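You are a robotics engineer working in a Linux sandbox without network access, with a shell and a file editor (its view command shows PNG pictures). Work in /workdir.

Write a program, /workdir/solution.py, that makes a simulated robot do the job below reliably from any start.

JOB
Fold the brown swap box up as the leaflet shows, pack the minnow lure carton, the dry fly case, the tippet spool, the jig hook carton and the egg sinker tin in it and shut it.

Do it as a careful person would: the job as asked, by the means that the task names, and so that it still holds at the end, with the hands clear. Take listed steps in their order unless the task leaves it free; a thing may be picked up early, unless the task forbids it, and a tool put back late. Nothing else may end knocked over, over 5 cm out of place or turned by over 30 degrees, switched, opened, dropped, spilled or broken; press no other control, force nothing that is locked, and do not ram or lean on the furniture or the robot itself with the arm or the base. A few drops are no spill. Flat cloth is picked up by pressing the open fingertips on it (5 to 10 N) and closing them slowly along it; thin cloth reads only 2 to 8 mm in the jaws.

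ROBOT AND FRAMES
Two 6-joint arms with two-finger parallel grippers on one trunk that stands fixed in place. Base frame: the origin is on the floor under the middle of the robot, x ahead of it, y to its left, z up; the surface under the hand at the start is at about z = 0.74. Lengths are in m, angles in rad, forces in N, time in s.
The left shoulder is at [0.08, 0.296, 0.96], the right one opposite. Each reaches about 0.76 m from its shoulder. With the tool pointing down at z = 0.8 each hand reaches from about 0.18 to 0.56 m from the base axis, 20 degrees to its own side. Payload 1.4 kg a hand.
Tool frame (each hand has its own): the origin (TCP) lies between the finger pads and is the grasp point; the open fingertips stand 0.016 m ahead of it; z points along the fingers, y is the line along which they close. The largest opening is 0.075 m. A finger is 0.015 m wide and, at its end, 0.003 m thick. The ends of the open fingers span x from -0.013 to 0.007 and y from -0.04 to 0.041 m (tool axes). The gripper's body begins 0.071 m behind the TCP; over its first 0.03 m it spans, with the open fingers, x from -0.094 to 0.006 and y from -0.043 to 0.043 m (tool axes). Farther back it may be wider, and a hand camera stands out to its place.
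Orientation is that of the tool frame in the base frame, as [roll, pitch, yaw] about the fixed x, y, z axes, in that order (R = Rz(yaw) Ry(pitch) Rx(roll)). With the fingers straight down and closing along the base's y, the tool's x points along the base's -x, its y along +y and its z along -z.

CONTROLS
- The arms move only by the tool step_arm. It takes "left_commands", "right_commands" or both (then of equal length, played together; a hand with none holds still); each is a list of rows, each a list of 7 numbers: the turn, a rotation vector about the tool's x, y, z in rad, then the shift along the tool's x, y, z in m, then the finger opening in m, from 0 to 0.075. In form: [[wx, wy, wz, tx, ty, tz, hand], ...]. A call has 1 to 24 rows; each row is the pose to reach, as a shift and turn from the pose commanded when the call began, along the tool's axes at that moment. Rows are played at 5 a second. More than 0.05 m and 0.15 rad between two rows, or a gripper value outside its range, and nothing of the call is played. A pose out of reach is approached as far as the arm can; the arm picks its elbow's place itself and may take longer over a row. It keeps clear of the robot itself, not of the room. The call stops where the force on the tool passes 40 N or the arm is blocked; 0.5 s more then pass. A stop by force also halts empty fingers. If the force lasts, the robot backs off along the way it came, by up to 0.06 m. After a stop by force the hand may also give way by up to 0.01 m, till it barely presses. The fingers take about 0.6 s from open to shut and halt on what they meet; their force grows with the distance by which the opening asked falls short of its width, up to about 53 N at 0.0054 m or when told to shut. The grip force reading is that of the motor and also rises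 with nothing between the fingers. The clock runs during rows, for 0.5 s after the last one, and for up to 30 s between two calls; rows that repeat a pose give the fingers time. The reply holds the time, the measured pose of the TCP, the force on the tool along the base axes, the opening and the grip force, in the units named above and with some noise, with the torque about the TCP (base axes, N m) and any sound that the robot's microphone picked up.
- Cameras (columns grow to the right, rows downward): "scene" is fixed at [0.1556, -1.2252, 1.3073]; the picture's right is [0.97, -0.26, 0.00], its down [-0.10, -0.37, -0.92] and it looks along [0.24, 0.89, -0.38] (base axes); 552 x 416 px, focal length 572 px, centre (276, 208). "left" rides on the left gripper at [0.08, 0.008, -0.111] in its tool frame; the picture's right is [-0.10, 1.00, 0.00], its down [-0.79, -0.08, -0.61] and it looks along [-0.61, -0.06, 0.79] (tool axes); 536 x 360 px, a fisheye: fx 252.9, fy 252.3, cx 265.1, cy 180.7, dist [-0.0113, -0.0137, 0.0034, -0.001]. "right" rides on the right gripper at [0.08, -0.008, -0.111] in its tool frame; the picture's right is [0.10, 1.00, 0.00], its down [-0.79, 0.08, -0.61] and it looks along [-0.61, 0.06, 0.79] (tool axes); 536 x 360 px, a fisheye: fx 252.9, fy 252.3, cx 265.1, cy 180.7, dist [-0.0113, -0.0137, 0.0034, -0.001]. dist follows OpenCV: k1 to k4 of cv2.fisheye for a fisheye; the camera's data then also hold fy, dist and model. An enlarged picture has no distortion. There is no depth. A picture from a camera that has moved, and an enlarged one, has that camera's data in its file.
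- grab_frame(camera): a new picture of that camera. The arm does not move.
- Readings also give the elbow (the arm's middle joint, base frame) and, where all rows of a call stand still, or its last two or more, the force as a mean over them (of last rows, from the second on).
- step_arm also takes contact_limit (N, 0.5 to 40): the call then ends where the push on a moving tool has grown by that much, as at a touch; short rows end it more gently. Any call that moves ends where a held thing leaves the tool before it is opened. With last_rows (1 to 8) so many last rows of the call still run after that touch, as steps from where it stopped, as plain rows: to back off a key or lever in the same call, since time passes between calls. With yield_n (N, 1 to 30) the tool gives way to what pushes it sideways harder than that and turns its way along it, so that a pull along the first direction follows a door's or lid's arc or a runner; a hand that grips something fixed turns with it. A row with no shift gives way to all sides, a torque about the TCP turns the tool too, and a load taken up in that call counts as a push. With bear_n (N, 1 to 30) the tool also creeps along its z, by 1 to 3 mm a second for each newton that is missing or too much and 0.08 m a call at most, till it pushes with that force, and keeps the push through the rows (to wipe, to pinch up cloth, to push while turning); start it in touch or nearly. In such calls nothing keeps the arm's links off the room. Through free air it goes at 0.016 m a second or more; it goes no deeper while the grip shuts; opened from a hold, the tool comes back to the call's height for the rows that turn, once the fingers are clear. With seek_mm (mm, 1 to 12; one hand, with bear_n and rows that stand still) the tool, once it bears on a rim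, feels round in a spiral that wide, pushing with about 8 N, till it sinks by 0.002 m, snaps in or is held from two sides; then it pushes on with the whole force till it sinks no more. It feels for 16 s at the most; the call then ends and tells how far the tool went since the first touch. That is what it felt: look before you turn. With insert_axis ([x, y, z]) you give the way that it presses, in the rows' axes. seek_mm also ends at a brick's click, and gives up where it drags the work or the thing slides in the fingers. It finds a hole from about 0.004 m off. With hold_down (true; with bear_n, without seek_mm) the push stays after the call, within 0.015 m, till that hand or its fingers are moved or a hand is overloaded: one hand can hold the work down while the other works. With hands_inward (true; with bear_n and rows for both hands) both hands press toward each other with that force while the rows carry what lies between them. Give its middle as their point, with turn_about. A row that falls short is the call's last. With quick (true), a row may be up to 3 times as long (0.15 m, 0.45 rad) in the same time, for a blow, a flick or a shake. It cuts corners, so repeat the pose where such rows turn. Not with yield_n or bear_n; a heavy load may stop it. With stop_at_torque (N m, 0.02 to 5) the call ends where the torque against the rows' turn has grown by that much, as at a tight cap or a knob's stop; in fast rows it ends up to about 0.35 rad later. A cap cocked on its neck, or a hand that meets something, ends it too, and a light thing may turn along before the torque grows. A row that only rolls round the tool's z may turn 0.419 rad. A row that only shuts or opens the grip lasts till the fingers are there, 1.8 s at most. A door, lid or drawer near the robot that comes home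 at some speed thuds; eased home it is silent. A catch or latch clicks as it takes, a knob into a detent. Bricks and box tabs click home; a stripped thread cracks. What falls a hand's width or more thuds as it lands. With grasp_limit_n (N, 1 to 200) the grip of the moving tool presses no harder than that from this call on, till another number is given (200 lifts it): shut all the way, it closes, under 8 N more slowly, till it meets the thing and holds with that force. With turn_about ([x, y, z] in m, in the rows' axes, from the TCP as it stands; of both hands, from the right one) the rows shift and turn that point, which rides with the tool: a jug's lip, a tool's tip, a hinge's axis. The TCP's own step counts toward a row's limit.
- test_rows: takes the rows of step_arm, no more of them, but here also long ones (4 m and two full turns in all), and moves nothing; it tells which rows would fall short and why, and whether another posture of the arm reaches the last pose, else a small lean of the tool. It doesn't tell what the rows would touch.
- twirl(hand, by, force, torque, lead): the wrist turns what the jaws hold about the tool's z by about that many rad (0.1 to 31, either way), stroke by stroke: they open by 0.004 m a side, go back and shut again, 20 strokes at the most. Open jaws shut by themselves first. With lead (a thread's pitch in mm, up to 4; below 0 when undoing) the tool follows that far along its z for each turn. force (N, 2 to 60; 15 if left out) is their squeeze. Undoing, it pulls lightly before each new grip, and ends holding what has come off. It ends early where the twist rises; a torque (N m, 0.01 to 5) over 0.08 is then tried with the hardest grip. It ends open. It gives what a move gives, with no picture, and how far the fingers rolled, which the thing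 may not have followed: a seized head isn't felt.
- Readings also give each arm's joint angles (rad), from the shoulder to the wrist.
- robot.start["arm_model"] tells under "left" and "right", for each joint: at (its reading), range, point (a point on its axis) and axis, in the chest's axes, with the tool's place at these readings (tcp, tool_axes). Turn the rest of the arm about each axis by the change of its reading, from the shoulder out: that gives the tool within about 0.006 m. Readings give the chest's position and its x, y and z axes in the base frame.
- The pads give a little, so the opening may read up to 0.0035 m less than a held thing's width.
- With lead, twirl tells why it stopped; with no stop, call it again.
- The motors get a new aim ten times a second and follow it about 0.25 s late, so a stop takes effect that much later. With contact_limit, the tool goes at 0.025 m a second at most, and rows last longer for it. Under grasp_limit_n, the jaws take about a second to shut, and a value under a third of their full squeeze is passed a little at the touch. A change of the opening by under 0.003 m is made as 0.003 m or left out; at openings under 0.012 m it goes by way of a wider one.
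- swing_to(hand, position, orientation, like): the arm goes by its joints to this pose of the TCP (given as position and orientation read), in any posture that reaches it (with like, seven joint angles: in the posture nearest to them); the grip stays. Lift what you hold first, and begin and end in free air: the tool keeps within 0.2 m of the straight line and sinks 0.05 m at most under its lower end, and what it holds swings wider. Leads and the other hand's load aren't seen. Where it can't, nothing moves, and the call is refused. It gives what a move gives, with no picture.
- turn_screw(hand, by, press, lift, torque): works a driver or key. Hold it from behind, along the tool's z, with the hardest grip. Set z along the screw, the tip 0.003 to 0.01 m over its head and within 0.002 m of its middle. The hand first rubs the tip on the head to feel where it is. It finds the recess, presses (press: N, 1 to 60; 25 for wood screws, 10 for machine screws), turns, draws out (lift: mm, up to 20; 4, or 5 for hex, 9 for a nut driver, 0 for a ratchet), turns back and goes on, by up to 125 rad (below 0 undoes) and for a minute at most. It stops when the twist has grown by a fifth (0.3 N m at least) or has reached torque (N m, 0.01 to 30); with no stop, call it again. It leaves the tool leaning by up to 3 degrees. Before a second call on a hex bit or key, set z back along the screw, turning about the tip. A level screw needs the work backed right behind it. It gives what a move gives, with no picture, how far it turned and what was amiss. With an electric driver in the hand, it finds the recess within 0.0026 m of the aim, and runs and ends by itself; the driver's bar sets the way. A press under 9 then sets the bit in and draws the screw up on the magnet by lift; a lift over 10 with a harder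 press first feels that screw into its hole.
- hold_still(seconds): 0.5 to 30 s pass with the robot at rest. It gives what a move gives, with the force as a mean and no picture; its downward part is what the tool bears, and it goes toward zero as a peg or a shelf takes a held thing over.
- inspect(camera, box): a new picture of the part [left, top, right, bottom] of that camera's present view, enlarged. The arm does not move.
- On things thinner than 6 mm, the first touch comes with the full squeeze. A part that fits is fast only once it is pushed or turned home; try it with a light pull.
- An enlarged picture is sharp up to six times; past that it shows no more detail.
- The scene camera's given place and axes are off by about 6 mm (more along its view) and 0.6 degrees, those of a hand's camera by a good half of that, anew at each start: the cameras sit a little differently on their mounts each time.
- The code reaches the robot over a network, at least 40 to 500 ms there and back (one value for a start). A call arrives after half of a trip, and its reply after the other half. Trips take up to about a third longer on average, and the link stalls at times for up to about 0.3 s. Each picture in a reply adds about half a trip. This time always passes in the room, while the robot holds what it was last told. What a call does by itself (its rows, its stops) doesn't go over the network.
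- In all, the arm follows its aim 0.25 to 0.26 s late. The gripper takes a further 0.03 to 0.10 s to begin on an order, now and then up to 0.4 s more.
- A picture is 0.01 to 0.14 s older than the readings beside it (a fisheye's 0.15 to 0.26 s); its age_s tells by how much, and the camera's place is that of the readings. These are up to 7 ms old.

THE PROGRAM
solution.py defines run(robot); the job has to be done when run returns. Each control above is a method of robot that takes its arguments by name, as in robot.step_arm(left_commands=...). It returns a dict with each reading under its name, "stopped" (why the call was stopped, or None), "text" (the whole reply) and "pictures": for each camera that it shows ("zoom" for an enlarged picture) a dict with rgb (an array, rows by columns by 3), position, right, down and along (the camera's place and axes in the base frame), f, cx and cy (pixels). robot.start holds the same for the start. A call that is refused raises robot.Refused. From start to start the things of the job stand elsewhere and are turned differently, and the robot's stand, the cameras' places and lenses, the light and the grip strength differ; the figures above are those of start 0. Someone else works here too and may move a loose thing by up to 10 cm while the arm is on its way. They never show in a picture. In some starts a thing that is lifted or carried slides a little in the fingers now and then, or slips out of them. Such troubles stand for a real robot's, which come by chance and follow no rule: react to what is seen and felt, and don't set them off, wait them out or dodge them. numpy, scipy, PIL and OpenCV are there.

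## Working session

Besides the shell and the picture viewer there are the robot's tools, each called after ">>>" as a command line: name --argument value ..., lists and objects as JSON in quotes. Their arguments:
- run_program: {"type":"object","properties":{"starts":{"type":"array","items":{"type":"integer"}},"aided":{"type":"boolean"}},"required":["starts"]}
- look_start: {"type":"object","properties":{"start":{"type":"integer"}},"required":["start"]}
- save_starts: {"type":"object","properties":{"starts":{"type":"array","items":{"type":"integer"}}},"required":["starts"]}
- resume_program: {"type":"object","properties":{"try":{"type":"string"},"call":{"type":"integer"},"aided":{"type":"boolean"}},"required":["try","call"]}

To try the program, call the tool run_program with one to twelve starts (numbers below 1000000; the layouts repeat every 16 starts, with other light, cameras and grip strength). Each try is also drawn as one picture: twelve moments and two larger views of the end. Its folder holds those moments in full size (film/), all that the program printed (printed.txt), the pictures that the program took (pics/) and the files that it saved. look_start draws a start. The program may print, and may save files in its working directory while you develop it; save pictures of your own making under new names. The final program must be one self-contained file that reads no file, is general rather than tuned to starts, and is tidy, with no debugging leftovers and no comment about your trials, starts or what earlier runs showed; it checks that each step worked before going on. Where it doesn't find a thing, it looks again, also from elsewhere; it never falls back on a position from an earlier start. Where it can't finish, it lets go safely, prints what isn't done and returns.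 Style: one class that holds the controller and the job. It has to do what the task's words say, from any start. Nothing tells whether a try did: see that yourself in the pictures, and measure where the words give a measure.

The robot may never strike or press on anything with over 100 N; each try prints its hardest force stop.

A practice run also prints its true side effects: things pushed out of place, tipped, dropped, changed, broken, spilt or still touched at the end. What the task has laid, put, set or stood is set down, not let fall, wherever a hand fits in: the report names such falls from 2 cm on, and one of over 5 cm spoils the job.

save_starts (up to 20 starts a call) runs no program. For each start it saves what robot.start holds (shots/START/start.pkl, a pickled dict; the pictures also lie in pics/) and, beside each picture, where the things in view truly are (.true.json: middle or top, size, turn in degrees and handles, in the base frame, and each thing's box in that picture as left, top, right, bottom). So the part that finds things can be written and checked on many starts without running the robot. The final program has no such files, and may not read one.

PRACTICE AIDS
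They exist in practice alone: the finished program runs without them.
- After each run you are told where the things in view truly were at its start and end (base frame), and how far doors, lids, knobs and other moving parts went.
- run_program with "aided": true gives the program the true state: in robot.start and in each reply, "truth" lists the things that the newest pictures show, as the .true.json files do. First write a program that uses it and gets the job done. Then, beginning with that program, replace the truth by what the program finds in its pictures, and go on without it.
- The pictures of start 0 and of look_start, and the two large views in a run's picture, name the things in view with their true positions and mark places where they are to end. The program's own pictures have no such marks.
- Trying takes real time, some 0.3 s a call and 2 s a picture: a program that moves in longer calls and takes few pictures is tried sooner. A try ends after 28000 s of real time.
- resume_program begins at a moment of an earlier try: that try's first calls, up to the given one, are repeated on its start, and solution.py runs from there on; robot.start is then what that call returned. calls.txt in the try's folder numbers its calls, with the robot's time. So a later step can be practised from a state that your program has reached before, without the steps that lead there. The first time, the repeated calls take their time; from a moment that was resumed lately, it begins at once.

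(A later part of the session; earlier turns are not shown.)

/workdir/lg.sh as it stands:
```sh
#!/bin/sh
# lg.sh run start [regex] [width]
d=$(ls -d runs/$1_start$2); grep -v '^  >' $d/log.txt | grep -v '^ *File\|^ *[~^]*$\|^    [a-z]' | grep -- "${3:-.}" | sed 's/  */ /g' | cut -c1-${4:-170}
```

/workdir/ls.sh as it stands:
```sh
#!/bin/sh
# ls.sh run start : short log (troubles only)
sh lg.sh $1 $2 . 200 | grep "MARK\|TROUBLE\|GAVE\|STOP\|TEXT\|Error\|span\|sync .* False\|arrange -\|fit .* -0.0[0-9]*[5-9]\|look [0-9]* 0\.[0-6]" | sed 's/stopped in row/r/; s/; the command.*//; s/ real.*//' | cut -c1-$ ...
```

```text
truly, parts that move: brown swap box right side turns from 90 (shut) to 0 (open) degrees: 0 at the start, 0 to 137.9 on the way, 89.5 at the end; brown swap box right front ear turns from 90 (shut) to 0 (open) degrees: -0 at the start, -7.3 to 155.8 on the way, 89.5 at the end; brown swap box right back ear turns from 90 (shut) to 0 (open) degrees: 0 at the start, -7.3 to 148.4 on the way, 89.3 at the end; brown swap box front wall turns from 90 (shut) to 0 (open) degrees: -0 at the start, -0.7 to 91.2 on the way, 89.4 at the end; brown swap box back wall turns from 90 (shut) to 0 (open) degrees: -0 at the start, -0 to 90.6 on the way, 87 at the end; brown swap box wall top turns from 90 (shut) to 0 (open) degrees: -0 at the start, -0 to 96.5 on the way, 82.5 at the end; brown swap box inner wall turns from 90 (shut) to 0 (open) degrees: 0 at the start, 0 to 106.9 on the way, 96.5 at the end; brown swap box right lid wing turns from 90 (shut) to 0 (open) degrees: 0 at the start, -0.2 to 146.5 on the way, 87.4 at the end

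start 35: the program ran to its end; ended at 1311 s after 724 calls; force stops 0; side effects: none; picture: runs/058_start35/film.png
truly, at the start (base frame, m): brown swap box middle [0.45, -0.19, 0.741], turned -180.0 degrees; minnow lure carton middle [0.561, 0.119, 0.76], turned -93.0 degrees; brown swap box inside top [0.45, -0.192, 0.743], turned -180.0 degrees; dry fly case middle [0.478, 0.162, 0.757], turned -93.0 degrees; tippet spool middle [0.322, 0.183, 0.757], turned 52.0 degrees; jig hook carton middle [0.473, 0.071, 0.757], turned -93.0 degrees; egg sinker tin middle [0.357, 0.037, 0.758], turned 130.0 degrees; brown swap box right front ear middle [0.327, -0.085, 0.741], turned to -0.0 degrees (shut 90.0, open 0.0); brown swap box right side middle [0.327, -0.19, 0.741], turned to 0.0 degrees (shut 90.0, open 0.0); swap goods board middle [0.456, 0.123, 0.744], turned -93.0 degrees; brown swap box front wall middle [0.45, -0.087, 0.741], turned to -0.0 degrees (shut 90.0, open 0.0); brown swap box wall top middle [0.45, -0.062, 0.741], turned to -0.0 degrees (shut 90.0, open 0.0); brown swap box inner wall middle [0.45, -0.038, 0.741], turned to 0.0 degrees (shut 90.0, open 0.0); brown swap box right back ear middle [0.327, -0.293, 0.741], turned to 0.0 degrees (shut 90.0, open 0.0); brown swap box back wall middle [0.45, -0.294, 0.741], turned to -0.0 degrees (shut 90.0, open 0.0); brown swap box left front ear middle [0.573, -0.085, 0.741], turned to -0.0 degrees (shut 90.0, open 0.0)
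truly, at the end (base frame, m): brown swap box middle [0.39, -0.2, 0.741], turned 161.0 degrees; brown swap box inside top [0.39, -0.202, 0.743], turned 161.0 degrees; brown swap box back wall middle [0.364, -0.279, 0.763], turned to 87.0 degrees (shut 90.0, open 0.0); brown swap box right back ear middle [0.292, -0.25, 0.763], turned to 89.3 degrees (shut 90.0, open 0.0); brown swap box lid middle [0.388, -0.207, 0.785], turned to 92.9 degrees (shut 90.0, open 0.0); brown swap box right lid wing middle [0.297, -0.173, 0.768], turned to 87.6 degrees (shut 90.0, open 0.0); brown swap box left side middle [0.487, -0.233, 0.763], turned to 89.1 degrees (shut 90.0, open 0.0); brown swap box right side middle [0.294, -0.167, 0.763], turned to 89.2 degrees (shut 90.0, open 0.0); brown swap box wall top middle [0.416, -0.126, 0.785], turned to 79.5 degrees (shut 90.0, open 0.0); swap goods board middle [0.456, 0.123, 0.744], turned -93.0 degrees; brown swap box lid flap middle [0.413, -0.134, 0.768], turned to 86.6 degrees (shut 90.0, open 0.0); brown swap box inner wall middle [0.415, -0.13, 0.765], turned to 99.4 degrees (shut 90.0, open 0.0); brown swap box front wall middle [0.417, -0.123, 0.763], turned to 89.4 degrees (shut 90.0, open 0.0); brown swap box right front ear middle [0.345, -0.102, 0.763], turned to 89.5 degrees (shut 90.0, open 0.0)
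truly, parts that move: brown swap box right front ear turns from 90 (shut) to 0 (open) degrees: -0 at the start, -10.8 to 155.7 on the way, 89.5 at the end; brown swap box right side turns from 90 (shut) to 0 (open) degrees: 0 at the start, 0 to 139.5 on the way, 89.2 at the end; brown swap box front wall turns from 90 (shut) to 0 (open) degrees: -0 at the start, -0.8 to 91.3 on the way, 89.4 at the end; brown swap box wall top turns from 90 (shut) to 0 (open) degrees: -0 at the start, -0 to 96.2 on the way, 79.5 at the end; brown swap box inner wall turns from 90 (shut) to 0 (open) degrees: 0 at the start, 0 to 108.2 on the way, 99.4 at the end; brown swap box right back ear turns from 90 (shut) to 0 (open) degrees: 0 at the start, -10.8 to 152.9 on the way, 89.3 at the end; brown swap box back wall turns from 90 (shut) to 0 (open) degrees: -0 at the start, -0 to 90.7 on the way, 87 at the end; brown swap box left front ear turns from 90 (shut) to 0 (open) degrees: -0 at the start, -17.2 to 158.2 on the way, 89.5 at the end

start 36: the program ran to its end; ended at 1387 s after 678 calls; force stops 1, the hardest at 45 N; side effects: none; picture: runs/058_start36/film.png
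truly, at the start (base frame, m): brown swap box middle [0.4, -0.14, 0.741], turned -180.0 degrees; minnow lure carton middle [0.5, 0.17, 0.76], turned -94.0 degrees; brown swap box inside top [0.4, -0.142, 0.743], turned -180.0 degrees; dry fly case middle [0.418, 0.216, 0.757], turned -94.0 degrees; tippet spool middle [0.35, 0.228, 0.757], turned -174.0 degrees; jig hook carton middle [0.411, 0.124, 0.757], turned -94.0 degrees; egg sinker tin middle [0.244, 0.084, 0.755], turned -80.0 degrees; brown swap box right front ear middle [0.277, -0.035, 0.741], turned to -0.0 degrees (shut 90.0, open 0.0); swap goods board middle [0.395, 0.177, 0.744], turned -94.0 degrees; brown swap box right side middle [0.277, -0.14, 0.741], turned to 0.0 degrees (shut 90.0, open 0.0); brown swap box front wall middle [0.4, -0.037, 0.741], turned to -0.0 degrees (shut 90.0, open 0.0); brown swap box wall top middle [0.4, -0.012, 0.741], turned to -0.0 degrees (shut 90.0, open 0.0); brown swap box inner wall middle [0.4, 0.012, 0.741], turned to 0.0 degrees (shut 90.0, open 0.0); brown swap box right back ear middle [0.277, -0.243, 0.741], turned to 0.0 degrees (shut 90.0, open 0.0); brown swap box back wall middle [0.4, -0.244, 0.741], turned to -0.0 degrees (shut 90.0, open 0.0); brown swap box left front ear middle [0.523, -0.035, 0.741], turned to -0.0 degrees (shut 90.0, open 0.0)
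truly, at the end (base frame, m): brown swap box middle [0.408, -0.095, 0.741], turned 180.0 degrees; brown swap box inside top [0.408, -0.097, 0.743], turned 180.0 degrees; swap goods board middle [0.395, 0.177, 0.744], turned -94.0 degrees; brown swap box right back ear middle [0.33, -0.173, 0.763], turned to 89.3 degrees (shut 90.0, open 0.0); brown swap box back wall middle [0.407, -0.178, 0.763], turned to 87.0 degrees (shut 90.0, open 0.0); brown swap box right lid wing middle [0.31, -0.099, 0.768], turned to 87.5 degrees (shut 90.0, open 0.0); brown swap box lid middle [0.408, -0.102, 0.785], turned to 92.9 degrees (shut 90.0, open 0.0); brown swap box right side middle [0.306, -0.094, 0.763], turned to 89.3 degrees (shut 90.0, open 0.0)
truly, parts that move: brown swap box right front ear turns from 90 (shut) to 0 (open) degrees: -0 at the start, -7 to 152.8 on the way, 89.5 at the end; brown swap box right side turns from 90 (shut) to 0 (open) degrees: 0 at the start, 0 to 137.7 on the way, 89.3 at the end; brown swap box front wall turns from 90 (shut) to 0 (open) degrees: -0 at the start, -0.7 to 90.9 on the way, 89.3 at the end; brown swap box wall top turns from 90 (shut) to 0 (open) degrees: -0 at the start, -0 to 97.9 on the way, 83.6 at the end; brown swap box inner wall turns from 90 (shut) to 0 (open) degrees: 0 at the start, 0 to 106.4 on the way, 95.4 at the end; brown swap box right back ear turns from 90 (shut) to 0 (open) degrees: 0 at the start, -7 to 150.3 on the way, 89.3 at the end; brown swap box back wall turns from 90 (shut) to 0 (open) degrees: -0 at the start, -0 to 90.6 on the way, 87 at the end; brown swap box left front ear turns from 90 (shut) to 0 (open) degrees: -0 at the start, -24.2 to 158.8 on the way, 89.5 at the end

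start 38: the program ran to its end; ended at 1252 s after 687 calls; force stops 0; side effects: none; picture: runs/058_start38/film.png
truly, at the start (base frame, m): brown swap box middle [0.45, -0.14, 0.741], turned -180.0 degrees; minnow lure carton middle [0.559, 0.173, 0.76], turned -91.0 degrees; brown swap box inside top [0.45, -0.142, 0.743], turned -180.0 degrees; dry fly case middle [0.474, 0.213, 0.757], turned -91.0 degrees; tippet spool middle [0.317, 0.251, 0.757], turned -160.0 degrees; jig hook carton middle [0.473, 0.121, 0.757], turned -91.0 degrees; egg sinker tin middle [0.552, 0.266, 0.758], turned 179.0 degrees; brown swap box right front ear middle [0.327, -0.035, 0.741], turned to -0.0 degrees (shut 90.0, open 0.0); brown swap box right side middle [0.327, -0.14, 0.741], turned to 0.0 degrees (shut 90.0, open 0.0); brown swap box right back ear middle [0.327, -0.243, 0.741], turned to 0.0 degrees (shut 90.0, open 0.0); swap goods board middle [0.454, 0.174, 0.744], turned -91.0 degrees; brown swap box front wall middle [0.45, -0.037, 0.741], turned to -0.0 degrees (shut 90.0, open 0.0); brown swap box wall top middle [0.45, -0.012, 0.741], turned to -0.0 degrees (shut 90.0, open 0.0); brown swap box inner wall middle [0.45, 0.012, 0.741], turned to 0.0 degrees (shut 90.0, open 0.0); brown swap box back wall middle [0.45, -0.244, 0.741], turned to -0.0 degrees (shut 90.0, open 0.0); brown swap box right lid wing middle [0.337, -0.344, 0.741], turned to 0.0 degrees (shut 90.0, open 0.0)
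truly, at the end (base frame, m): brown swap box middle [0.411, -0.084, 0.741], turned -179.0 degrees; brown swap box inside top [0.411, -0.086, 0.743], turned -179.0 degrees; brown swap box right back ear middle [0.335, -0.164, 0.763], turned to 89.3 degrees (shut 90.0, open 0.0); swap goods board middle [0.454, 0.174, 0.744], turned -91.0 degrees; brown swap box back wall middle [0.412, -0.167, 0.763], turned to 87.0 degrees (shut 90.0, open 0.0); brown swap box right lid wing middle [0.313, -0.09, 0.768], turned to 87.6 degrees (shut 90.0, open 0.0); brown swap box lid middle [0.411, -0.091, 0.785], turned to 92.9 degrees (shut 90.0, open 0.0); brown swap box right side middle [0.309, -0.086, 0.763], turned to 90.1 degrees (shut 90.0, open 0.0)
truly, parts that move: brown swap box right front ear turns from 90 (shut) to 0 (open) degrees: -0 at the start, -10.6 to 155.6 on the way, 89.6 at the end; brown swap box right side turns from 90 (shut) to 0 (open) degrees: 0 at the start, 0 to 139.4 on the way, 90.1 at the end; brown swap box right back ear turns from 90 (shut) to 0 (open) degrees: 0 at the start, -10.6 to 151.8 on the way, 89.3 at the end; brown swap box front wall turns from 90 (shut) to 0 (open) degrees: -0 at the start, -0.6 to 90.8 on the way, 89.4 at the end; brown swap box wall top turns from 90 (shut) to 0 (open) degrees: -0 at the start, -0 to 98 on the way, 82.9 at the end; brown swap box inner wall turns from 90 (shut) to 0 (open) degrees: 0 at the start, 0 to 105.6 on the way, 96 at the end; brown swap box back wall turns from 90 (shut) to 0 (open) degrees: -0 at the start, -0.1 to 90.6 on the way, 87 at the end; brown swap box right lid wing turns from 90 (shut) to 0 (open) degrees: 0 at the start, -0.7 to 146.7 on the way, 87.6 at the end

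start 43: the program ran to its end; ended at 1701 s after 900 calls; force stops 0; side effects: none; picture: runs/058_start43/film.png
truly, at the start (base frame, m): brown swap box middle [0.4, -0.19, 0.741], turned -180.0 degrees; minnow lure carton middle [0.505, 0.13, 0.76], turned -90.0 degrees; brown swap box inside top [0.4, -0.192, 0.743], turned -180.0 degrees; dry fly case middle [0.42, 0.17, 0.757], turned -90.0 degrees; tippet spool middle [0.506, 0.03, 0.756], turned -71.0 degrees; jig hook carton middle [0.42, 0.078, 0.757], turned -90.0 degrees; egg sinker tin middle [0.351, 0.072, 0.758], turned -84.0 degrees; swap goods board middle [0.4, 0.13, 0.744], turned -90.0 degrees; brown swap box front wall middle [0.4, -0.087, 0.741], turned to -0.0 degrees (shut 90.0, open 0.0); brown swap box right side middle [0.277, -0.19, 0.741], turned to 0.0 degrees (shut 90.0, open 0.0); brown swap box wall top middle [0.4, -0.062, 0.741], turned to -0.0 degrees (shut 90.0, open 0.0); brown swap box right front ear middle [0.277, -0.085, 0.741], turned to -0.0 degrees (shut 90.0, open 0.0); brown swap box inner wall middle [0.4, -0.038, 0.741], turned to 0.0 degrees (shut 90.0, open 0.0); brown swap box back wall middle [0.4, -0.294, 0.741], turned to -0.0 degrees (shut 90.0, open 0.0); brown swap box right back ear middle [0.277, -0.293, 0.741], turned to 0.0 degrees (shut 90.0, open 0.0); brown swap box left side middle [0.523, -0.19, 0.741], turned to 0.0 degrees (shut 90.0, open 0.0)
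truly, at the end (base frame, m): brown swap box middle [0.388, -0.183, 0.741], turned 170.0 degrees; minnow lure carton middle [0.451, -0.192, 0.755], turned -100.0 degrees; brown swap box inside top [0.387, -0.185, 0.743], turned 170.0 degrees; dry fly case middle [0.431, 0.167, 0.77], turned -83.0 degrees; tippet spool middle [0.333, -0.198, 0.752], turned -74.0 degrees; jig hook carton middle [0.342, -0.138, 0.752], turned -101.0 degrees; egg sinker tin middle [0.393, -0.226, 0.753], turned -84.0 degrees; brown swap box lid flap middle [0.357, -0.363, 0.915], turned to 64.2 degrees (shut 90.0, open 0.0); brown swap box lid middle [0.361, -0.335, 0.834], turned to 23.2 degrees (shut 90.0, open 0.0); brown swap box right lid wing middle [0.267, -0.306, 0.845], turned to 87.9 degrees (shut 90.0, open 0.0); brown swap box left lid wing middle [0.46, -0.339, 0.845], turned to 87.9 degrees (shut 90.0, open 0.0); brown swap box back wall middle [0.371, -0.281, 0.755], turned to 37.1 degrees (shut 90.0, open 0.0); brown swap box right back ear middle [0.298, -0.246, 0.763], turned to 92.8 degrees (shut 90.0, open 0.0); brown swap box right side middle [0.287, -0.166, 0.763], turned to 89.7 degrees (shut 90.0, open 0.0); swap goods board middle [0.4, 0.13, 0.744], turned -90.0 degrees; brown swap box left side middle [0.488, -0.201, 0.763], turned to 88.7 degrees (shut 90.0, open 0.0)
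truly, parts that move: brown swap box front wall turns from 90 (shut) to 0 (open) degrees: -0 at the start, -0.2 to 90.9 on the way, 89.4 at the end; brown swap box right side turns from 90 (shut) to 0 (open) degrees: 0 at the start, 0 to 140 on the way, 89.7 at the end; brown swap box wall top turns from 90 (shut) to 0 (open) degrees: -0 at the start, -0 to 97 on the way, 80.4 at the end; brown swap box right front ear turns from 90 (shut) to 0 (open) degrees: -0 at the start, -11.9 to 155.3 on the way, 89.5 at the end; brown swap box inner wall turns from 90 (shut) to 0 (open) degrees: 0 at the start, 0 to 108 on the way, 98.5 at the end; brown swap box back wall turns from 90 (shut) to 0 (open) degrees: -0 at the start, -0.1 to 90.7 on the way, 37.1 at the end; brown swap box right back ear turns from 90 (shut) to 0 (open) degrees: 0 at the start, -11.9 to 155.4 on the way, 92.8 at the end; brown swap box left side turns from 90 (shut) to 0 (open) degrees: 0 at the start, 0 to 145.2 on the way, 88.7 at the end

start 44: the program ran to its end; ended at 1345 s after 713 calls; force stops 0; side effects: none; picture: runs/058_start44/film.png
truly, at the start (base frame, m): brown swap box middle [0.5, -0.24, 0.741], turned -180.0 degrees; minnow lure carton middle [0.605, 0.08, 0.76], turned -90.0 degrees; brown swap box inside top [0.5, -0.242, 0.743], turned -180.0 degrees; dry fly case middle [0.52, 0.12, 0.757], turned -90.0 degrees; tippet spool middle [0.418, 0.174, 0.757], turned -19.0 degrees; jig hook carton middle [0.52, 0.028, 0.757], turned -90.0 degrees; egg sinker tin middle [0.435, 0.091, 0.758], turned -160.0 degrees; brown swap box right front ear middle [0.377, -0.135, 0.741], turned to -0.0 degrees (shut 90.0, open 0.0); brown swap box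 right side middle [0.377, -0.24, 0.741], turned to 0.0 degrees (shut 90.0, open 0.0); brown swap box wall top middle [0.5, -0.112, 0.741], turned to -0.0 degrees (shut 90.0, open 0.0); brown swap box front wall middle [0.5, -0.137, 0.741], turned to -0.0 degrees (shut 90.0, open 0.0); brown swap box inner wall middle [0.5, -0.088, 0.741], turned to 0.0 degrees (shut 90.0, open 0.0); brown swap box right back ear middle [0.377, -0.343, 0.741], turned to 0.0 degrees (shut 90.0, open 0.0); swap goods board middle [0.5, 0.08, 0.744], turned -90.0 degrees; brown swap box back wall middle [0.5, -0.344, 0.741], turned to -0.0 degrees (shut 90.0, open 0.0); brown swap box left front ear middle [0.623, -0.135, 0.741], turned to -0.0 degrees (shut 90.0, open 0.0)
truly, at the end (base frame, m): brown swap box middle [0.386, -0.184, 0.741], turned 171.0 degrees; brown swap box inside top [0.386, -0.185, 0.743], turned 171.0 degrees; brown swap box back wall middle [0.373, -0.266, 0.763], turned to 87.0 degrees (shut 90.0, open 0.0); brown swap box right back ear middle [0.298, -0.25, 0.763], turned to 89.4 degrees (shut 90.0, open 0.0); brown swap box lid middle [0.385, -0.191, 0.785], turned to 92.8 degrees (shut 90.0, open 0.0); brown swap box right lid wing middle [0.289, -0.173, 0.768], turned to 87.7 degrees (shut 90.0, open 0.0); brown swap box right side middle [0.286, -0.169, 0.763], turned to 90.6 degrees (shut 90.0, open 0.0); brown swap box left lid wing middle [0.482, -0.203, 0.768], turned to 87.3 degrees (shut 90.0, open 0.0); brown swap box left side middle [0.486, -0.199, 0.763], turned to 89.1 degrees (shut 90.0, open 0.0); brown swap box wall top middle [0.398, -0.106, 0.785], turned to 81.3 degrees (shut 90.0, open 0.0); brown swap box lid flap middle [0.396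, -0.114, 0.768], turned to 86.6 degrees (shut 90.0, open 0.0); brown swap box inner wall middle [0.397, -0.11, 0.764], turned to 97.6 degrees (shut 90.0, open 0.0); brown swap box right front ear middle [0.324, -0.095, 0.763], turned to 89.6 degrees (shut 90.0, open 0.0); brown swap box front wall middle [0.398, -0.103, 0.763], turned to 89.4 degrees (shut 90.0, open 0.0); brown swap box left front ear middle [0.471, -0.118, 0.763], turned to 89.5 degrees (shut 90.0, open 0.0)
truly, parts that move: brown swap box right front ear turns from 90 (shut) to 0 (open) degrees: -0 at the start, -13.2 to 155.4 on the way, 89.6 at the end; brown swap box right side turns from 90 (shut) to 0 (open) degrees: 0 at the start, 0 to 140.7 on the way, 90.6 at the end; brown swap box wall top turns from 90 (shut) to 0 (open) degrees: -0 at the start, -0 to 97.6 on the way, 81.3 at the end; brown swap box front wall turns from 90 (shut) to 0 (open) degrees: -0 at the start, -0.6 to 91.6 on the way, 89.4 at the end; brown swap box inner wall turns from 90 (shut) to 0 (open) degrees: 0 at the start, 0 to 106.4 on the way, 97.6 at the end; brown swap box right back ear turns from 90 (shut) to 0 (open) degrees: 0 at the start, -13.2 to 152 on the way, 89.4 at the end; brown swap box back wall turns from 90 (shut) to 0 (open) degrees: -0 at the start, -0.1 to 90.6 on the way, 87 at the end; brown swap box left front ear turns from 90 (shut) to 0 (open) degrees: -0 at the start, -24.8 to 156.5 on the way, 89.5 at the end

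start 45: the program ran to its end; ended at 1445 s after 767 calls; force stops 2, the hardest at 41 N; side effects: none; picture: runs/058_start45/film.png
truly, at the start (base frame, m): brown swap box middle [0.45, -0.14, 0.741], turned -180.0 degrees; minnow lure carton middle [0.564, 0.178, 0.76], turned -90.0 degrees; brown swap box inside top [0.45, -0.142, 0.743], turned -180.0 degrees; dry fly case middle [0.479, 0.217, 0.757], turned -90.0 degrees; tippet spool middle [0.342, 0.274, 0.756], turned -146.0 degrees; jig hook carton middle [0.48, 0.125, 0.757], turned -90.0 degrees; egg sinker tin middle [0.314, 0.184, 0.757], turned -112.0 degrees; brown swap box right front ear middle [0.327, -0.035, 0.741], turned to -0.0 degrees (shut 90.0, open 0.0); brown swap box right side middle [0.327, -0.14, 0.741], turned to 0.0 degrees (shut 90.0, open 0.0); swap goods board middle [0.459, 0.177, 0.744], turned -90.0 degrees; brown swap box front wall middle [0.45, -0.037, 0.741], turned to -0.0 degrees (shut 90.0, open 0.0); brown swap box wall top middle [0.45, -0.012, 0.741], turned to -0.0 degrees (shut 90.0, open 0.0); brown swap box inner wall middle [0.45, 0.012, 0.741], turned to 0.0 degrees (shut 90.0, open 0.0); brown swap box right back ear middle [0.327, -0.243, 0.741], turned to 0.0 degrees (shut 90.0, open 0.0); brown swap box back wall middle [0.45, -0.244, 0.741], turned to -0.0 degrees (shut 90.0, open 0.0); brown swap box left front ear middle [0.573, -0.035, 0.741], turned to -0.0 degrees (shut 90.0, open 0.0)
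truly, at the end (base frame, m): brown swap box middle [0.403, -0.109, 0.741], turned -179.0 degrees; brown swap box inside top [0.403, -0.111, 0.743], turned -179.0 degrees; brown swap box right back ear middle [0.328, -0.189, 0.763], turned to 89.4 degrees (shut 90.0, open 0.0); brown swap box back wall middle [0.405, -0.192, 0.763], turned to 87.0 degrees (shut 90.0, open 0.0); swap goods board middle [0.46, 0.177, 0.744], turned -90.0 degrees; brown swap box right lid wing middle [0.306, -0.115, 0.768], turned to 87.6 degrees (shut 90.0, open 0.0); brown swap box lid middle [0.403, -0.116, 0.785], turned to 92.9 degrees (shut 90.0, open 0.0); brown swap box right side middle [0.302, -0.11, 0.763], turned to 90.3 degrees (shut 90.0, open 0.0)
truly, parts that move: brown swap box right front ear turns from 90 (shut) to 0 (open) degrees: -0 at the start, -9.2 to 159.8 on the way, 89.6 at the end; brown swap box right side turns from 90 (shut) to 0 (open) degrees: 0 at the start, 0 to 138.7 on the way, 90.3 at the end; brown swap box front wall turns from 90 (shut) to 0 (open) degrees: -0 at the start, -0.8 to 91 on the way, 89.4 at the end; brown swap box wall top turns from 90 (shut) to 0 (open) degrees: -0 at the start, -0 to 98.2 on the way, 82.6 at the end; brown swap box inner wall turns from 90 (shut) to 0 (open) degrees: 0 at the start, 0 to 106.5 on the way, 96.4 at the end; brown swap box right back ear turns from 90 (shut) to 0 (open) degrees: 0 at the start, -9.2 to 155 on the way, 89.4 at the end; brown swap box back wall turns from 90 (shut) to 0 (open) degrees: -0 at the start, -0.2 to 90.7 on the way, 87 at the end; brown swap box left front ear turns from 90 (shut) to 0 (open) degrees: -0 at the start, -23.6 to 156.4 on the way, 89.5 at the end
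```

```bash
cd /workdir && for s in 24 42 41 55 46 32 35 36 38 44 45 43; do echo "#### $s"; sh ls.sh 058 $s; done 2>&1 | cut -c1-200 | head -200
```

```text
#### 24
find 1 | 
# 151 STOP r 9 (right hand): the force on the tool passed its limit at 40 N (the reading
fold_sides 295 | fold_ears 366 | 
# 424 TEXT ['heard: click, click']
fold_front 442 | fold_back 500 | fold_wings 558 | 
 remark arrange -0.002 [ 0.378 -0.188 -10. ]
pack 722 | shut 770 | 
#### 42
find 1 | fold_sides 249 | fold_ears 388 | 
# 435 STOP r 1 (left hand): the held thing left the tool
# 439 STOP r 3 (left hand): the held thing left the tool
# 443 STOP r 6 (left hand): the force on the tool passed its limit at 40 N (the readings
# 449 TEXT ['heard: click, click']
fold_front 467 | fold_back 522 | fold_wings 569 | pack 831 | shut 892 | 
#### 41
find 1 | fold_sides 267 | fold_ears 395 | 
# 442 STOP r 1 (left hand): the held thing left the tool
# 446 STOP r 2 (left hand): the held thing left the tool
# 450 STOP r 6 (left hand): the force on the tool passed its limit at 40 N (the readings
# 456 TEXT ['heard: click, click']
fold_front 474 | fold_back 528 | 
 look 0568 0.44 lead 1 d 0 0 0 at 410 -203 0 back 46/? lid 24/?
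 look 0568 0.72 lead 116 span 110 d 2 -1 -1 at 412 -204 -1 back 40/? lid 33/?
fold_wings 575 | 
 remark arrange -0.007 [ 0.385 -0.178 -10. ]
 remark arrange -0.002 [ 0.41 -0.203 0. ]
pack 752 | 
 look 0774 0.67 51/53 312/489 d 2 1 1 at 405 -209 -18 flap 57/66
shut 821 | 
#### 55
find 1 | fold_sides 232 | fold_ears 361 | 
# 409 STOP r 1 (left hand): the held thing left the tool
# 413 STOP r 3 (left hand): the held thing left the tool
# 420 TEXT ['heard: click, click']
fold_front 438 | fold_back 508 | fold_wings 560 | 
 remark arrange -0.005 [ 0.385 -0.163 -10. ]
pack 698 | shut 848 | 
#### 46
find 1 | fold_sides 257 | 
# 302 STOP r 7 (left hand): the arm was blocked (hand on something outside)
 remark fit left -0.008
fold_ears 392 | 
 remark arrange -0.006 [ 0.372 -0.21 -10. ]
# 444 STOP r 1 (left hand): the held thing left the tool
# 448 STOP r 3 (left hand): the held thing left the tool
# 452 STOP r 3 (left hand): the held thing left the tool
# 456 STOP r 7 (left hand): the force on the tool passed its limit at 43 N (the readings
# 464 TEXT ['heard: click, click']
fold_front 483 | fold_back 563 | fold_wings 613 | 
 remark arrange -0.011 [ 0.36 -0.217 -20. ]
 remark arrange -0.006 [ 0.36 -0.217 -20. ]
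# 771 STOP r 3 (left hand): the held thing left the tool
pack 809 | shut 872 | 
#### 32
find 1 | fold_sides 236 | fold_ears 305 | 
# 354 STOP r 1 (left hand): the held thing left the tool
# 358 STOP r 4 (left hand): the held thing left the tool
# 365 TEXT ['heard: click, click']
fold_front 383 | fold_back 440 | fold_wings 486 | pack 633 | shut 683 | 
#### 35
find 1 | fold_sides 215 | fold_ears 284 | 
# 336 TEXT ['heard: click, click']
fold_front 354 | fold_back 415 | fold_wings 469 | pack 671 | shut 724 | 
#### 36
find 1 | fold_sides 220 | fold_ears 289 | 
# 333 STOP r 1 (left hand): the held thing left the tool
# 337 STOP r 3 (left hand): the held thing left the tool
# 341 STOP r 3 (left hand): the held thing left the tool
# 345 STOP r 7 (left hand): the force on the tool passed its limit at 45 N (the readings
# 353 TEXT ['heard: click, click']
fold_front 371 | fold_back 428 | fold_wings 475 | 
 look 0502 0.68 202/297 d 5 -2 -1 at 414 -89 -1 
pack 620 | shut 678 | 
#### 38
find 1 | fold_sides 227 | fold_ears 297 | 
# 344 STOP r 2 (left hand): the held thing left the tool
# 351 TEXT ['heard: click, click']
fold_front 369 | fold_back 425 | fold_wings 473 | pack 629 | shut 687 | 
#### 44
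find 1 | fold_sides 241 | fold_ears 312 | 
# 359 STOP r 2 (left hand): the held thing left the tool
# 366 TEXT ['heard: click, click']
fold_front 385 | fold_back 443 | 
 look 0480 0.51 lead inf d 0 0 0 at 410 -186 0 back 45/? lid 29/?
 look 0480 0.68 lead 83 span 110 d 6 14 -1 at 416 -172 -1 back 43/? lid 28/?
fold_wings 489 | 
 remark arrange -0.006 [ 0.385 -0.175 -10. ]
 remark arrange -0.004 [ 0.385 -0.175 -10. ]
pack 655 | shut 713 | 
#### 45
find 1 | 
# 146 STOP stopped (right hand): the force on the tool passed its limit at 40 N (the readings are fro
# 146 TEXT ['stopped (right hand): the force on the tool passed its limit at 40 N (the readings are from after the stop)
fold_sides 230 | fold_ears 299 | 
# 344 STOP r 1 (left hand): the held thing left the tool
# 350 STOP r 8 (left hand): the force on the tool passed its limit at 41 N (the readings
# 358 TEXT ['heard: click, click']
fold_front 376 | 
 look 0400 0.69 lead 20 d 3 4 -0 at 410 -147 -3 back 43/? lid 7/6
fold_back 434 | fold_wings 487 | 
# 635 STOP r 3 (left hand): the held thing left the tool
pack 704 | shut 767 | 
#### 43
find 1 | fold_sides 239 | fold_ears 313 | 
# 360 STOP r 2 (left hand): the held thing left the tool
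# 367 TEXT ['heard: click, click']
fold_front 385 | fold_back 443 | fold_wings 499 | 
 remark TROUBLE the dry fly case is not in sight
 remark TROUBLE the dry fly case is not in sight
 remark TROUBLE the dry fly case is not in sight
GAVE UP
```

```bash
cd /workdir && cat src/e_pack.py src/f_job.py
```

```text
    # ------------------------------------------------------------------ finding the goods

    def beside_box(self, view):
        """Which pixels of a picture neither the fingers nor the box's walls and lid take up."""
        hidden, (eye, axes, _) = view.hidden.copy(), self.camera(view)
        for panel, R, t in list(zip(PANELS.values(), *self.placed_panels()))[1:]:
            outline = np.linspace(panel.outline, np.roll(panel.outline, -1, 0), 8, axis=1).reshape(-1, 2) @ R.T[:2] + t
            outline[:, 2] = np.maximum(outline[:, 2], TABLE + 0.015)
            cv2.fillPoly(hidden, [project(view.pic, (outline - eye) @ axes).astype(np.int32)], 1)
        return hidden == 0

    def resemblance(self, view, image, thing, places, band):
        """How well a thing would explain a picture at each of some places, by its outline, its colour and its label;
        and how much of its top would be in sight."""
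        def seen(points):
            return sample(image, project(view.pic, (points - eye) @ axes))

        def mean(values, *samples):
            shown = np.min(samples, 0)[..., 3]
            return (values * shown).sum(1) / (0.3 + 0.7 * shown).sum(1)

        eye, axes, _ = self.camera(view)
        turns = Rotation.from_euler("z", places[:, 2:], degrees=True).as_matrix().transpose(0, 2, 1)
        middle = np.c_[places[:, :2], np.full(len(places), TABLE + 0.006)][:, None]
        rim, normals = thing.rim @ turns, thing.normals @ turns
        far = (((eye - middle - rim) * normals).sum(2) < 0)[..., None]
        top = far | thing.pale_side
        edge, across = middle + rim + top * thing.height * UP, band * (normals + (far - 0.5) * UP)
        inner, outer, beyond = seen(edge - across), seen(edge + across), seen(edge + 0.008 * normals)
        weights = np.where(far, (1, 0.8, 0, 0), np.where(top, (1, 0, 0, 0), (1, 0.5, 0, 0)))
        outline = mean((inner * weights).max(2) - (outer * weights).max(2), inner, outer)
        colour = np.minimum(mean(inner[..., 0], inner) / 0.3, 1) - 2 * mean(beyond[..., 0] * (far == top)[..., 0], beyond)
        on, *beside = np.split(seen(middle + thing.label @ turns), 3, axis=1)
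        border = np.minimum(*beside)
        label = mean(np.clip(2 * (border[..., 2] - np.abs(on[..., 2])) / (np.abs(border[..., 2]) + 0.15), -1, 1), on, border)
        white = np.minimum(mean(on[..., 1], on) / 0.2, 1)
        score = 0.5 * outline + 0.2 * colour + (0.15 * label + 0.15 * white) * np.clip(2 * colour, 0, 1)
        return score * (0.6 + 0.4 * white), border[..., 3].mean(1)

    def spot(self, view, name, hint):
        """How well a picture shows a thing, how much of it, and at which place (x, y, yaw); one where it is expected
        counts for more."""
        def best(place, shift, turn, band):
            shifts, turns = np.linspace(-shift, shift, 13), [0] if thing.round else np.linspace(-turn, turn, 13)
            places = place + np.stack(np.meshgrid(shifts, shifts, turns), -1).reshape(-1, 3)
            scores, shares = self.resemblance(view, image, thing, places, band)
            return scores.max(), shares[scores.argmax()], places[scores.argmax()]

        def refined(place, bonus=0.0):
            score, share, place = best(best(place, 0.012, 15, 0.0025)[2], 0.004, 6, 0.0018)
            return score + bonus, share, place

        thing, (x0, y0, _) = GOODS[name], self.home
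        xs, ys = np.arange(x0 - 0.21, x0 + 0.27, 0.004), np.arange(y0 - 0.2, y0 + 0.56, 0.004)
        image = np.dstack([likeness(view.rgb, thing), self.beside_box(view)])
        top, seen = self.top_view(view, xs, ys, TABLE + 0.018)
        colour = likeness(top, thing)[..., 0] * seen
        blobs = cv2.GaussianBlur(colour, (0, 0), 4) - 1.5 * cv2.GaussianBlur(colour, (0, 0), 12)
        peaks = sorted(map(tuple, np.argwhere(blobs == ndimage.maximum_filter(blobs, 9))), key=lambda cell: -blobs[cell])
        rough = [best(vec(xs[i], ys[j], 0), 0.015 + thing.length / 3, 90, 0.004)[2] for i, j in peaks[:3] if blobs[i, j] > 0.008]
        return max([refined(hint, 0.1), *map(refined, rough)], key=lambda one: one[0])

    def locate(self, *names):
        """Find goods afresh with the left hand's camera: from where it is, from above where they were or seem to be,
        then from other places. What was laid in the box and shows nowhere else is still there. Tells whether all were found."""
        def search(view):
            self.loosen(0.002, 1)
            self.fit_box(view, 0.6)
            for name in list(hints):
                score, share, place = self.spot(view, name, hints[name])
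                self.spotted(view, name, score * np.sign(share + score - 1.42 if score > 0.55 else 1), place)
                close = view.camera == "left" and np.linalg.norm(place[:2] - self.tool("left")[0][:2]) < 0.17
                if close and score > max(0.55, 1.42 - share):
                    self.goods[name] = place
                    del hints[name]
                elif score > 0.4:
                    hints[name] = place

        def as_laid(names):
            return {name: vec(*self.world(self.laid[name])[:2], math.degrees(self.x[5])) for name in names if name in self.laid}

        hints = {name: self.goods.pop(name, vec(self.home[0], self.home[1] + 0.31, 0)) for name in names}
        hints.update(as_laid(names))
        search(self.shoot("left"))
        for turn, offset in ((-60, None), (0, None), (-60, (-0.1, 0.32)), (60, None), (0, (0.08, 0.3)), (-90, (0, 0.08)),
                             (90, (0, 0.42)), (-100, None), (0, (0.15, 0.15)), (0, (-0.12, 0.15)), (100, None)):
            if hints and self.oversee("left", vec(*(self.home[:2] + offset if offset else next(iter(hints.values()))[:2]), TABLE), 0.11, turn):
                search(self.shoot("left"))
                if hints and turn == 0:
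                    search(self.zoom(self.home + (0, 0.25, 0), 0.3))
        self.goods.update(as_laid(hints))
        return all(name in self.goods for name in names)

    # ------------------------------------------------------------------ packing

    def packed(self, name):
        """Tells whether a thing lies in the box, clear of where the wings and the flap come down."""
        x, y, yaw = self.goods.get(name, np.zeros(3))
        rim = self.local(GOODS[name].rim @ rz(yaw).T + (x, y, TABLE))
        return np.abs(rim[:, 0]).max() < 0.09 and -0.076 < rim[:, 1].min() and rim[:, 1].max() < 0.065

    def clearance(self, name, points):
        """How far some points keep from the box's walls and from the other goods."""
        x, y, z = np.moveaxis(self.local(points), -1, 0)
        gaps = [np.maximum(np.abs(np.maximum(np.abs(x) - 0.104, np.abs(y) - 0.078)) - 0.005, z - 0.047)]
        gaps += [np.maximum(outside(GOODS[other], place, points), z - 0.008 - GOODS[other].height)
                 for other, place in self.goods.items() if other != name]
        return np.min(gaps, axis=(0, -1))

    def free_slot(self, name):
        """A thing's place in the box, or the nearest at which it and the fingers have room."""
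        thing, shifts = GOODS[name], np.arange(-0.12, 0.121, 0.003)
        spots = (thing.slot + np.stack(np.meshgrid(shifts, shifts), -1).reshape(-1, 2)) @ np.eye(2, 3)
        spots = spots[(np.abs(spots[:, 0]) + thing.width / 2 < 0.086) & (np.abs(spots[:, 1] + 0.006) + thing.length / 2 < 0.066)]
        shape = np.r_[thing.rim, thing.rim[::4] / 2, jaws(thing.width + 0.008) @ lean(-90, 25, -90).T]
        room = np.minimum(self.clearance(name, self.world(spots[:, None] + shape + CARD * UP)), 0.003)
        return spots[np.argmax(20 * room - np.linalg.norm(spots[:, :2] - thing.slot, axis=1))]

    def slot_paths(self, *spots):
        """Ways to come down on places in the box with a thing between the fingers."""
        for tilt, sway in ((20, 0), (28, 0), (34, 0), (34, 10), (34, 18)):
            R = self.facing(ry(-sway) @ lean(-90, tilt, -90))
            yield [pose(self.world((*spot[:2], z)), R, 0) for spot in spots for z in (CARRY, 0.032, 0.002)]

    def pick_paths(self, name):
        """Ways to take a thing across its width and carry it over the box, those with room for the fingers first."""
        thing, (x, y, yaw), options = GOODS[name], self.goods[name], []
        over = self.first_fit("left", self.slot_paths(thing.slot))[0]
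        tilt, ahead = math.degrees(math.asin(-over.R[2, 0])), math.degrees(self.x[5]) - 90
        sways = [0] if thing.round else vec(0, 0.5, -0.5, 1, -1) * min(22, math.degrees((thing.height - 0.011) / thing.width))
        for heading in range(-180, 180, 10) if thing.round else (yaw - 90, yaw + 90):
            for slant, sway in itertools.product((tilt, tilt + 10, tilt - 10, 5, -5, -15, -20), sways):
                R = rz(heading + 90) @ ry(-sway) @ lean(-90, slant, -90)
                room, gap = max((min(self.clearance(name, (x, y, TABLE + 0.008) + jaws(gap) @ R.T), 0.003) + gap / 20, gap)
                                for gap in (min(OPEN, thing.width + 0.028), thing.width + 0.014))
                cost = abs(slant - tilt) + 3 * abs(sway) + 5 * (1 - cos(heading - ahead)) - 8000 * room
                options.append((cost, len(options), R, gap))
        for _, _, R, gap in sorted(options):
            down = [pose(vec(x, y, TABLE + z), R, gap) for z in (0.08, 0.036, 0.004)]
            yield [*down, pose(vec(x, y, TABLE + CARRY), R, 0), pose((down[0].p + over.p) / 2, R @ rot(unrot(R.T @ over.R) / 2)), over]

    def transfer(self, name):
        """Take a thing gently, carry it low, and set it down in the box; it counts as laid if it stayed between the fingers."""
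        def look_again(hand):
            if not self.locate(name):
                raise Failed("the %s is not in sight" % name)

        arm = self.arms["left"]
        if name not in self.goods:
            look_again("left")
        hover, above, touch, lifted, _, over = self.approach("left", lambda: self.pick_paths(name), look_again)
        if np.linalg.norm(self.tool("left")[0] - hover.p) > 0.02:
            self.swing("left", hover)
        self.reach("left", above, step=0.012, within=0.0015)
        self.move("left", touch, step=0.006)
        self.reach("left", pose(vec(*touch.p[:2], self.tool("left")[0][2] + 0.002)), within=0.0015)
        self.probe("left", "astride")
        held = min(self.finger("left", side)[2] for side in (1, -1)) < TABLE + 0.019
        shut = pose(self.aimed("left")[0] - (touch.gap - GOODS[name].width) / 2 * abs(touch.R[2, 1]) * UP, gap=0)
        held = held and self.move("left", *[shut] * 10, grasp_limit_n=GENTLE) and arm.gap > 0.015
        self.probe("left", "grasp")
        self.laid.pop(name, None)
        if held and self.move("left", lifted, over, step=0.015) and arm.gap > 0.015:
            self.look()
            slot = self.free_slot(name)
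            over, above, down = self.first_fit("left", self.slot_paths(slot))
            if self.reach("left", over, above, step=0.012, within=0.0015) and self.move("left", down, down, step=0.005) and arm.gap > 0.015:
                self.laid[name] = slot
            self.probe("left", "laid")
        self.goods[name][:2] = self.tool("left")[0][:2]
        self.set_down()

    def set_down(self):
        """Lower what the left hand holds, unless it is down, let it go and rise."""
        arm, (x, y, z) = self.arms["left"], self.aimed("left")[0]
        if arm.grip == 0 and arm.gap > 0.015 and z > TABLE + 0.01:
            self.move("left", pose(vec(x, y, TABLE + 0.008)), step=0.006)
        self.move("left", *[pose(gap=min(OPEN, arm.gap + 0.01))] * 3)
        self.move("left", pose(vec(x, y, TABLE + 0.08)), step=0.01, grasp_limit_n=200)

    def pack(self):
        def slots():
            return self.slot_paths(*(thing.slot for thing in GOODS.values()))

        self.stand_tray(dict(left=lambda: (a + b for a in slots() for b in self.flap_paths()), right=self.lid_paths), dict(left=slots))
        self.locate(*GOODS)
        tries = dict.fromkeys(GOODS, 0)
        while max(tries.values()) < 6:
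            waiting = [name for name in GOODS if not self.packed(name) or name not in self.laid and tries[name] < 3]
            if waiting:
                name = min(waiting, key=tries.get)
                tries[name] += 1
                self.transfer(name)
                self.locate(name)
            elif self.locate(*GOODS) and all(map(self.packed, GOODS)):
                return
        raise Failed("the %s does not go in" % name)

    # ------------------------------------------------------------------ the job

    def let_go(self):
        """Take both hands off the work and out of the way, as far as that can be done."""
        for action in (self.set_down if self.arms["left"].grip == 0 and self.arms["left"].gap > 0.02 else tuple,
                       lambda: self.withdraw(*HANDS), lambda: self.withdraw("right"), lambda: self.withdraw("left")):
            try:
                action()
            except (Failed, self.robot.Refused):
                continue

    def persist(self, step):
        """Do a step; after a failure, let go, look at the box and go on with what is left of it. Gives the last trouble."""
        for attempt in range(3):
            try:
                if attempt and self.calibrated:
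                    self.survey("right")
                    self.withdraw("right")
                return step()
            except (Failed, self.robot.Refused) as error:
                trouble = error
                self.remark("TROUBLE", error)
                self.let_go()
        return trouble

    def work(self):
        steps = [(self.find, "find the blank"), (self.fold_sides, "fold up the sides"), (self.fold_ears, "fold in the ears"),
                 (self.fold_front, "fold and lock the front wall"), (self.fold_back, "raise the back wall and the lid"),
                 (self.fold_wings, "fold the lid's wings and flap"), (self.pack, "pack the goods"), (self.shut, "shut the box")]
        for i, (step, _) in enumerate(steps):
            trouble = self.persist(step)
            if trouble:
                print("Stopped because %s. Not done: %s." % (trouble, "; ".join(words for _, words in steps[i:])))
                return
        self.let_go()
        print("The box is folded, packed and shut.")


def run(robot):
    BoxPacker(robot).work()
```

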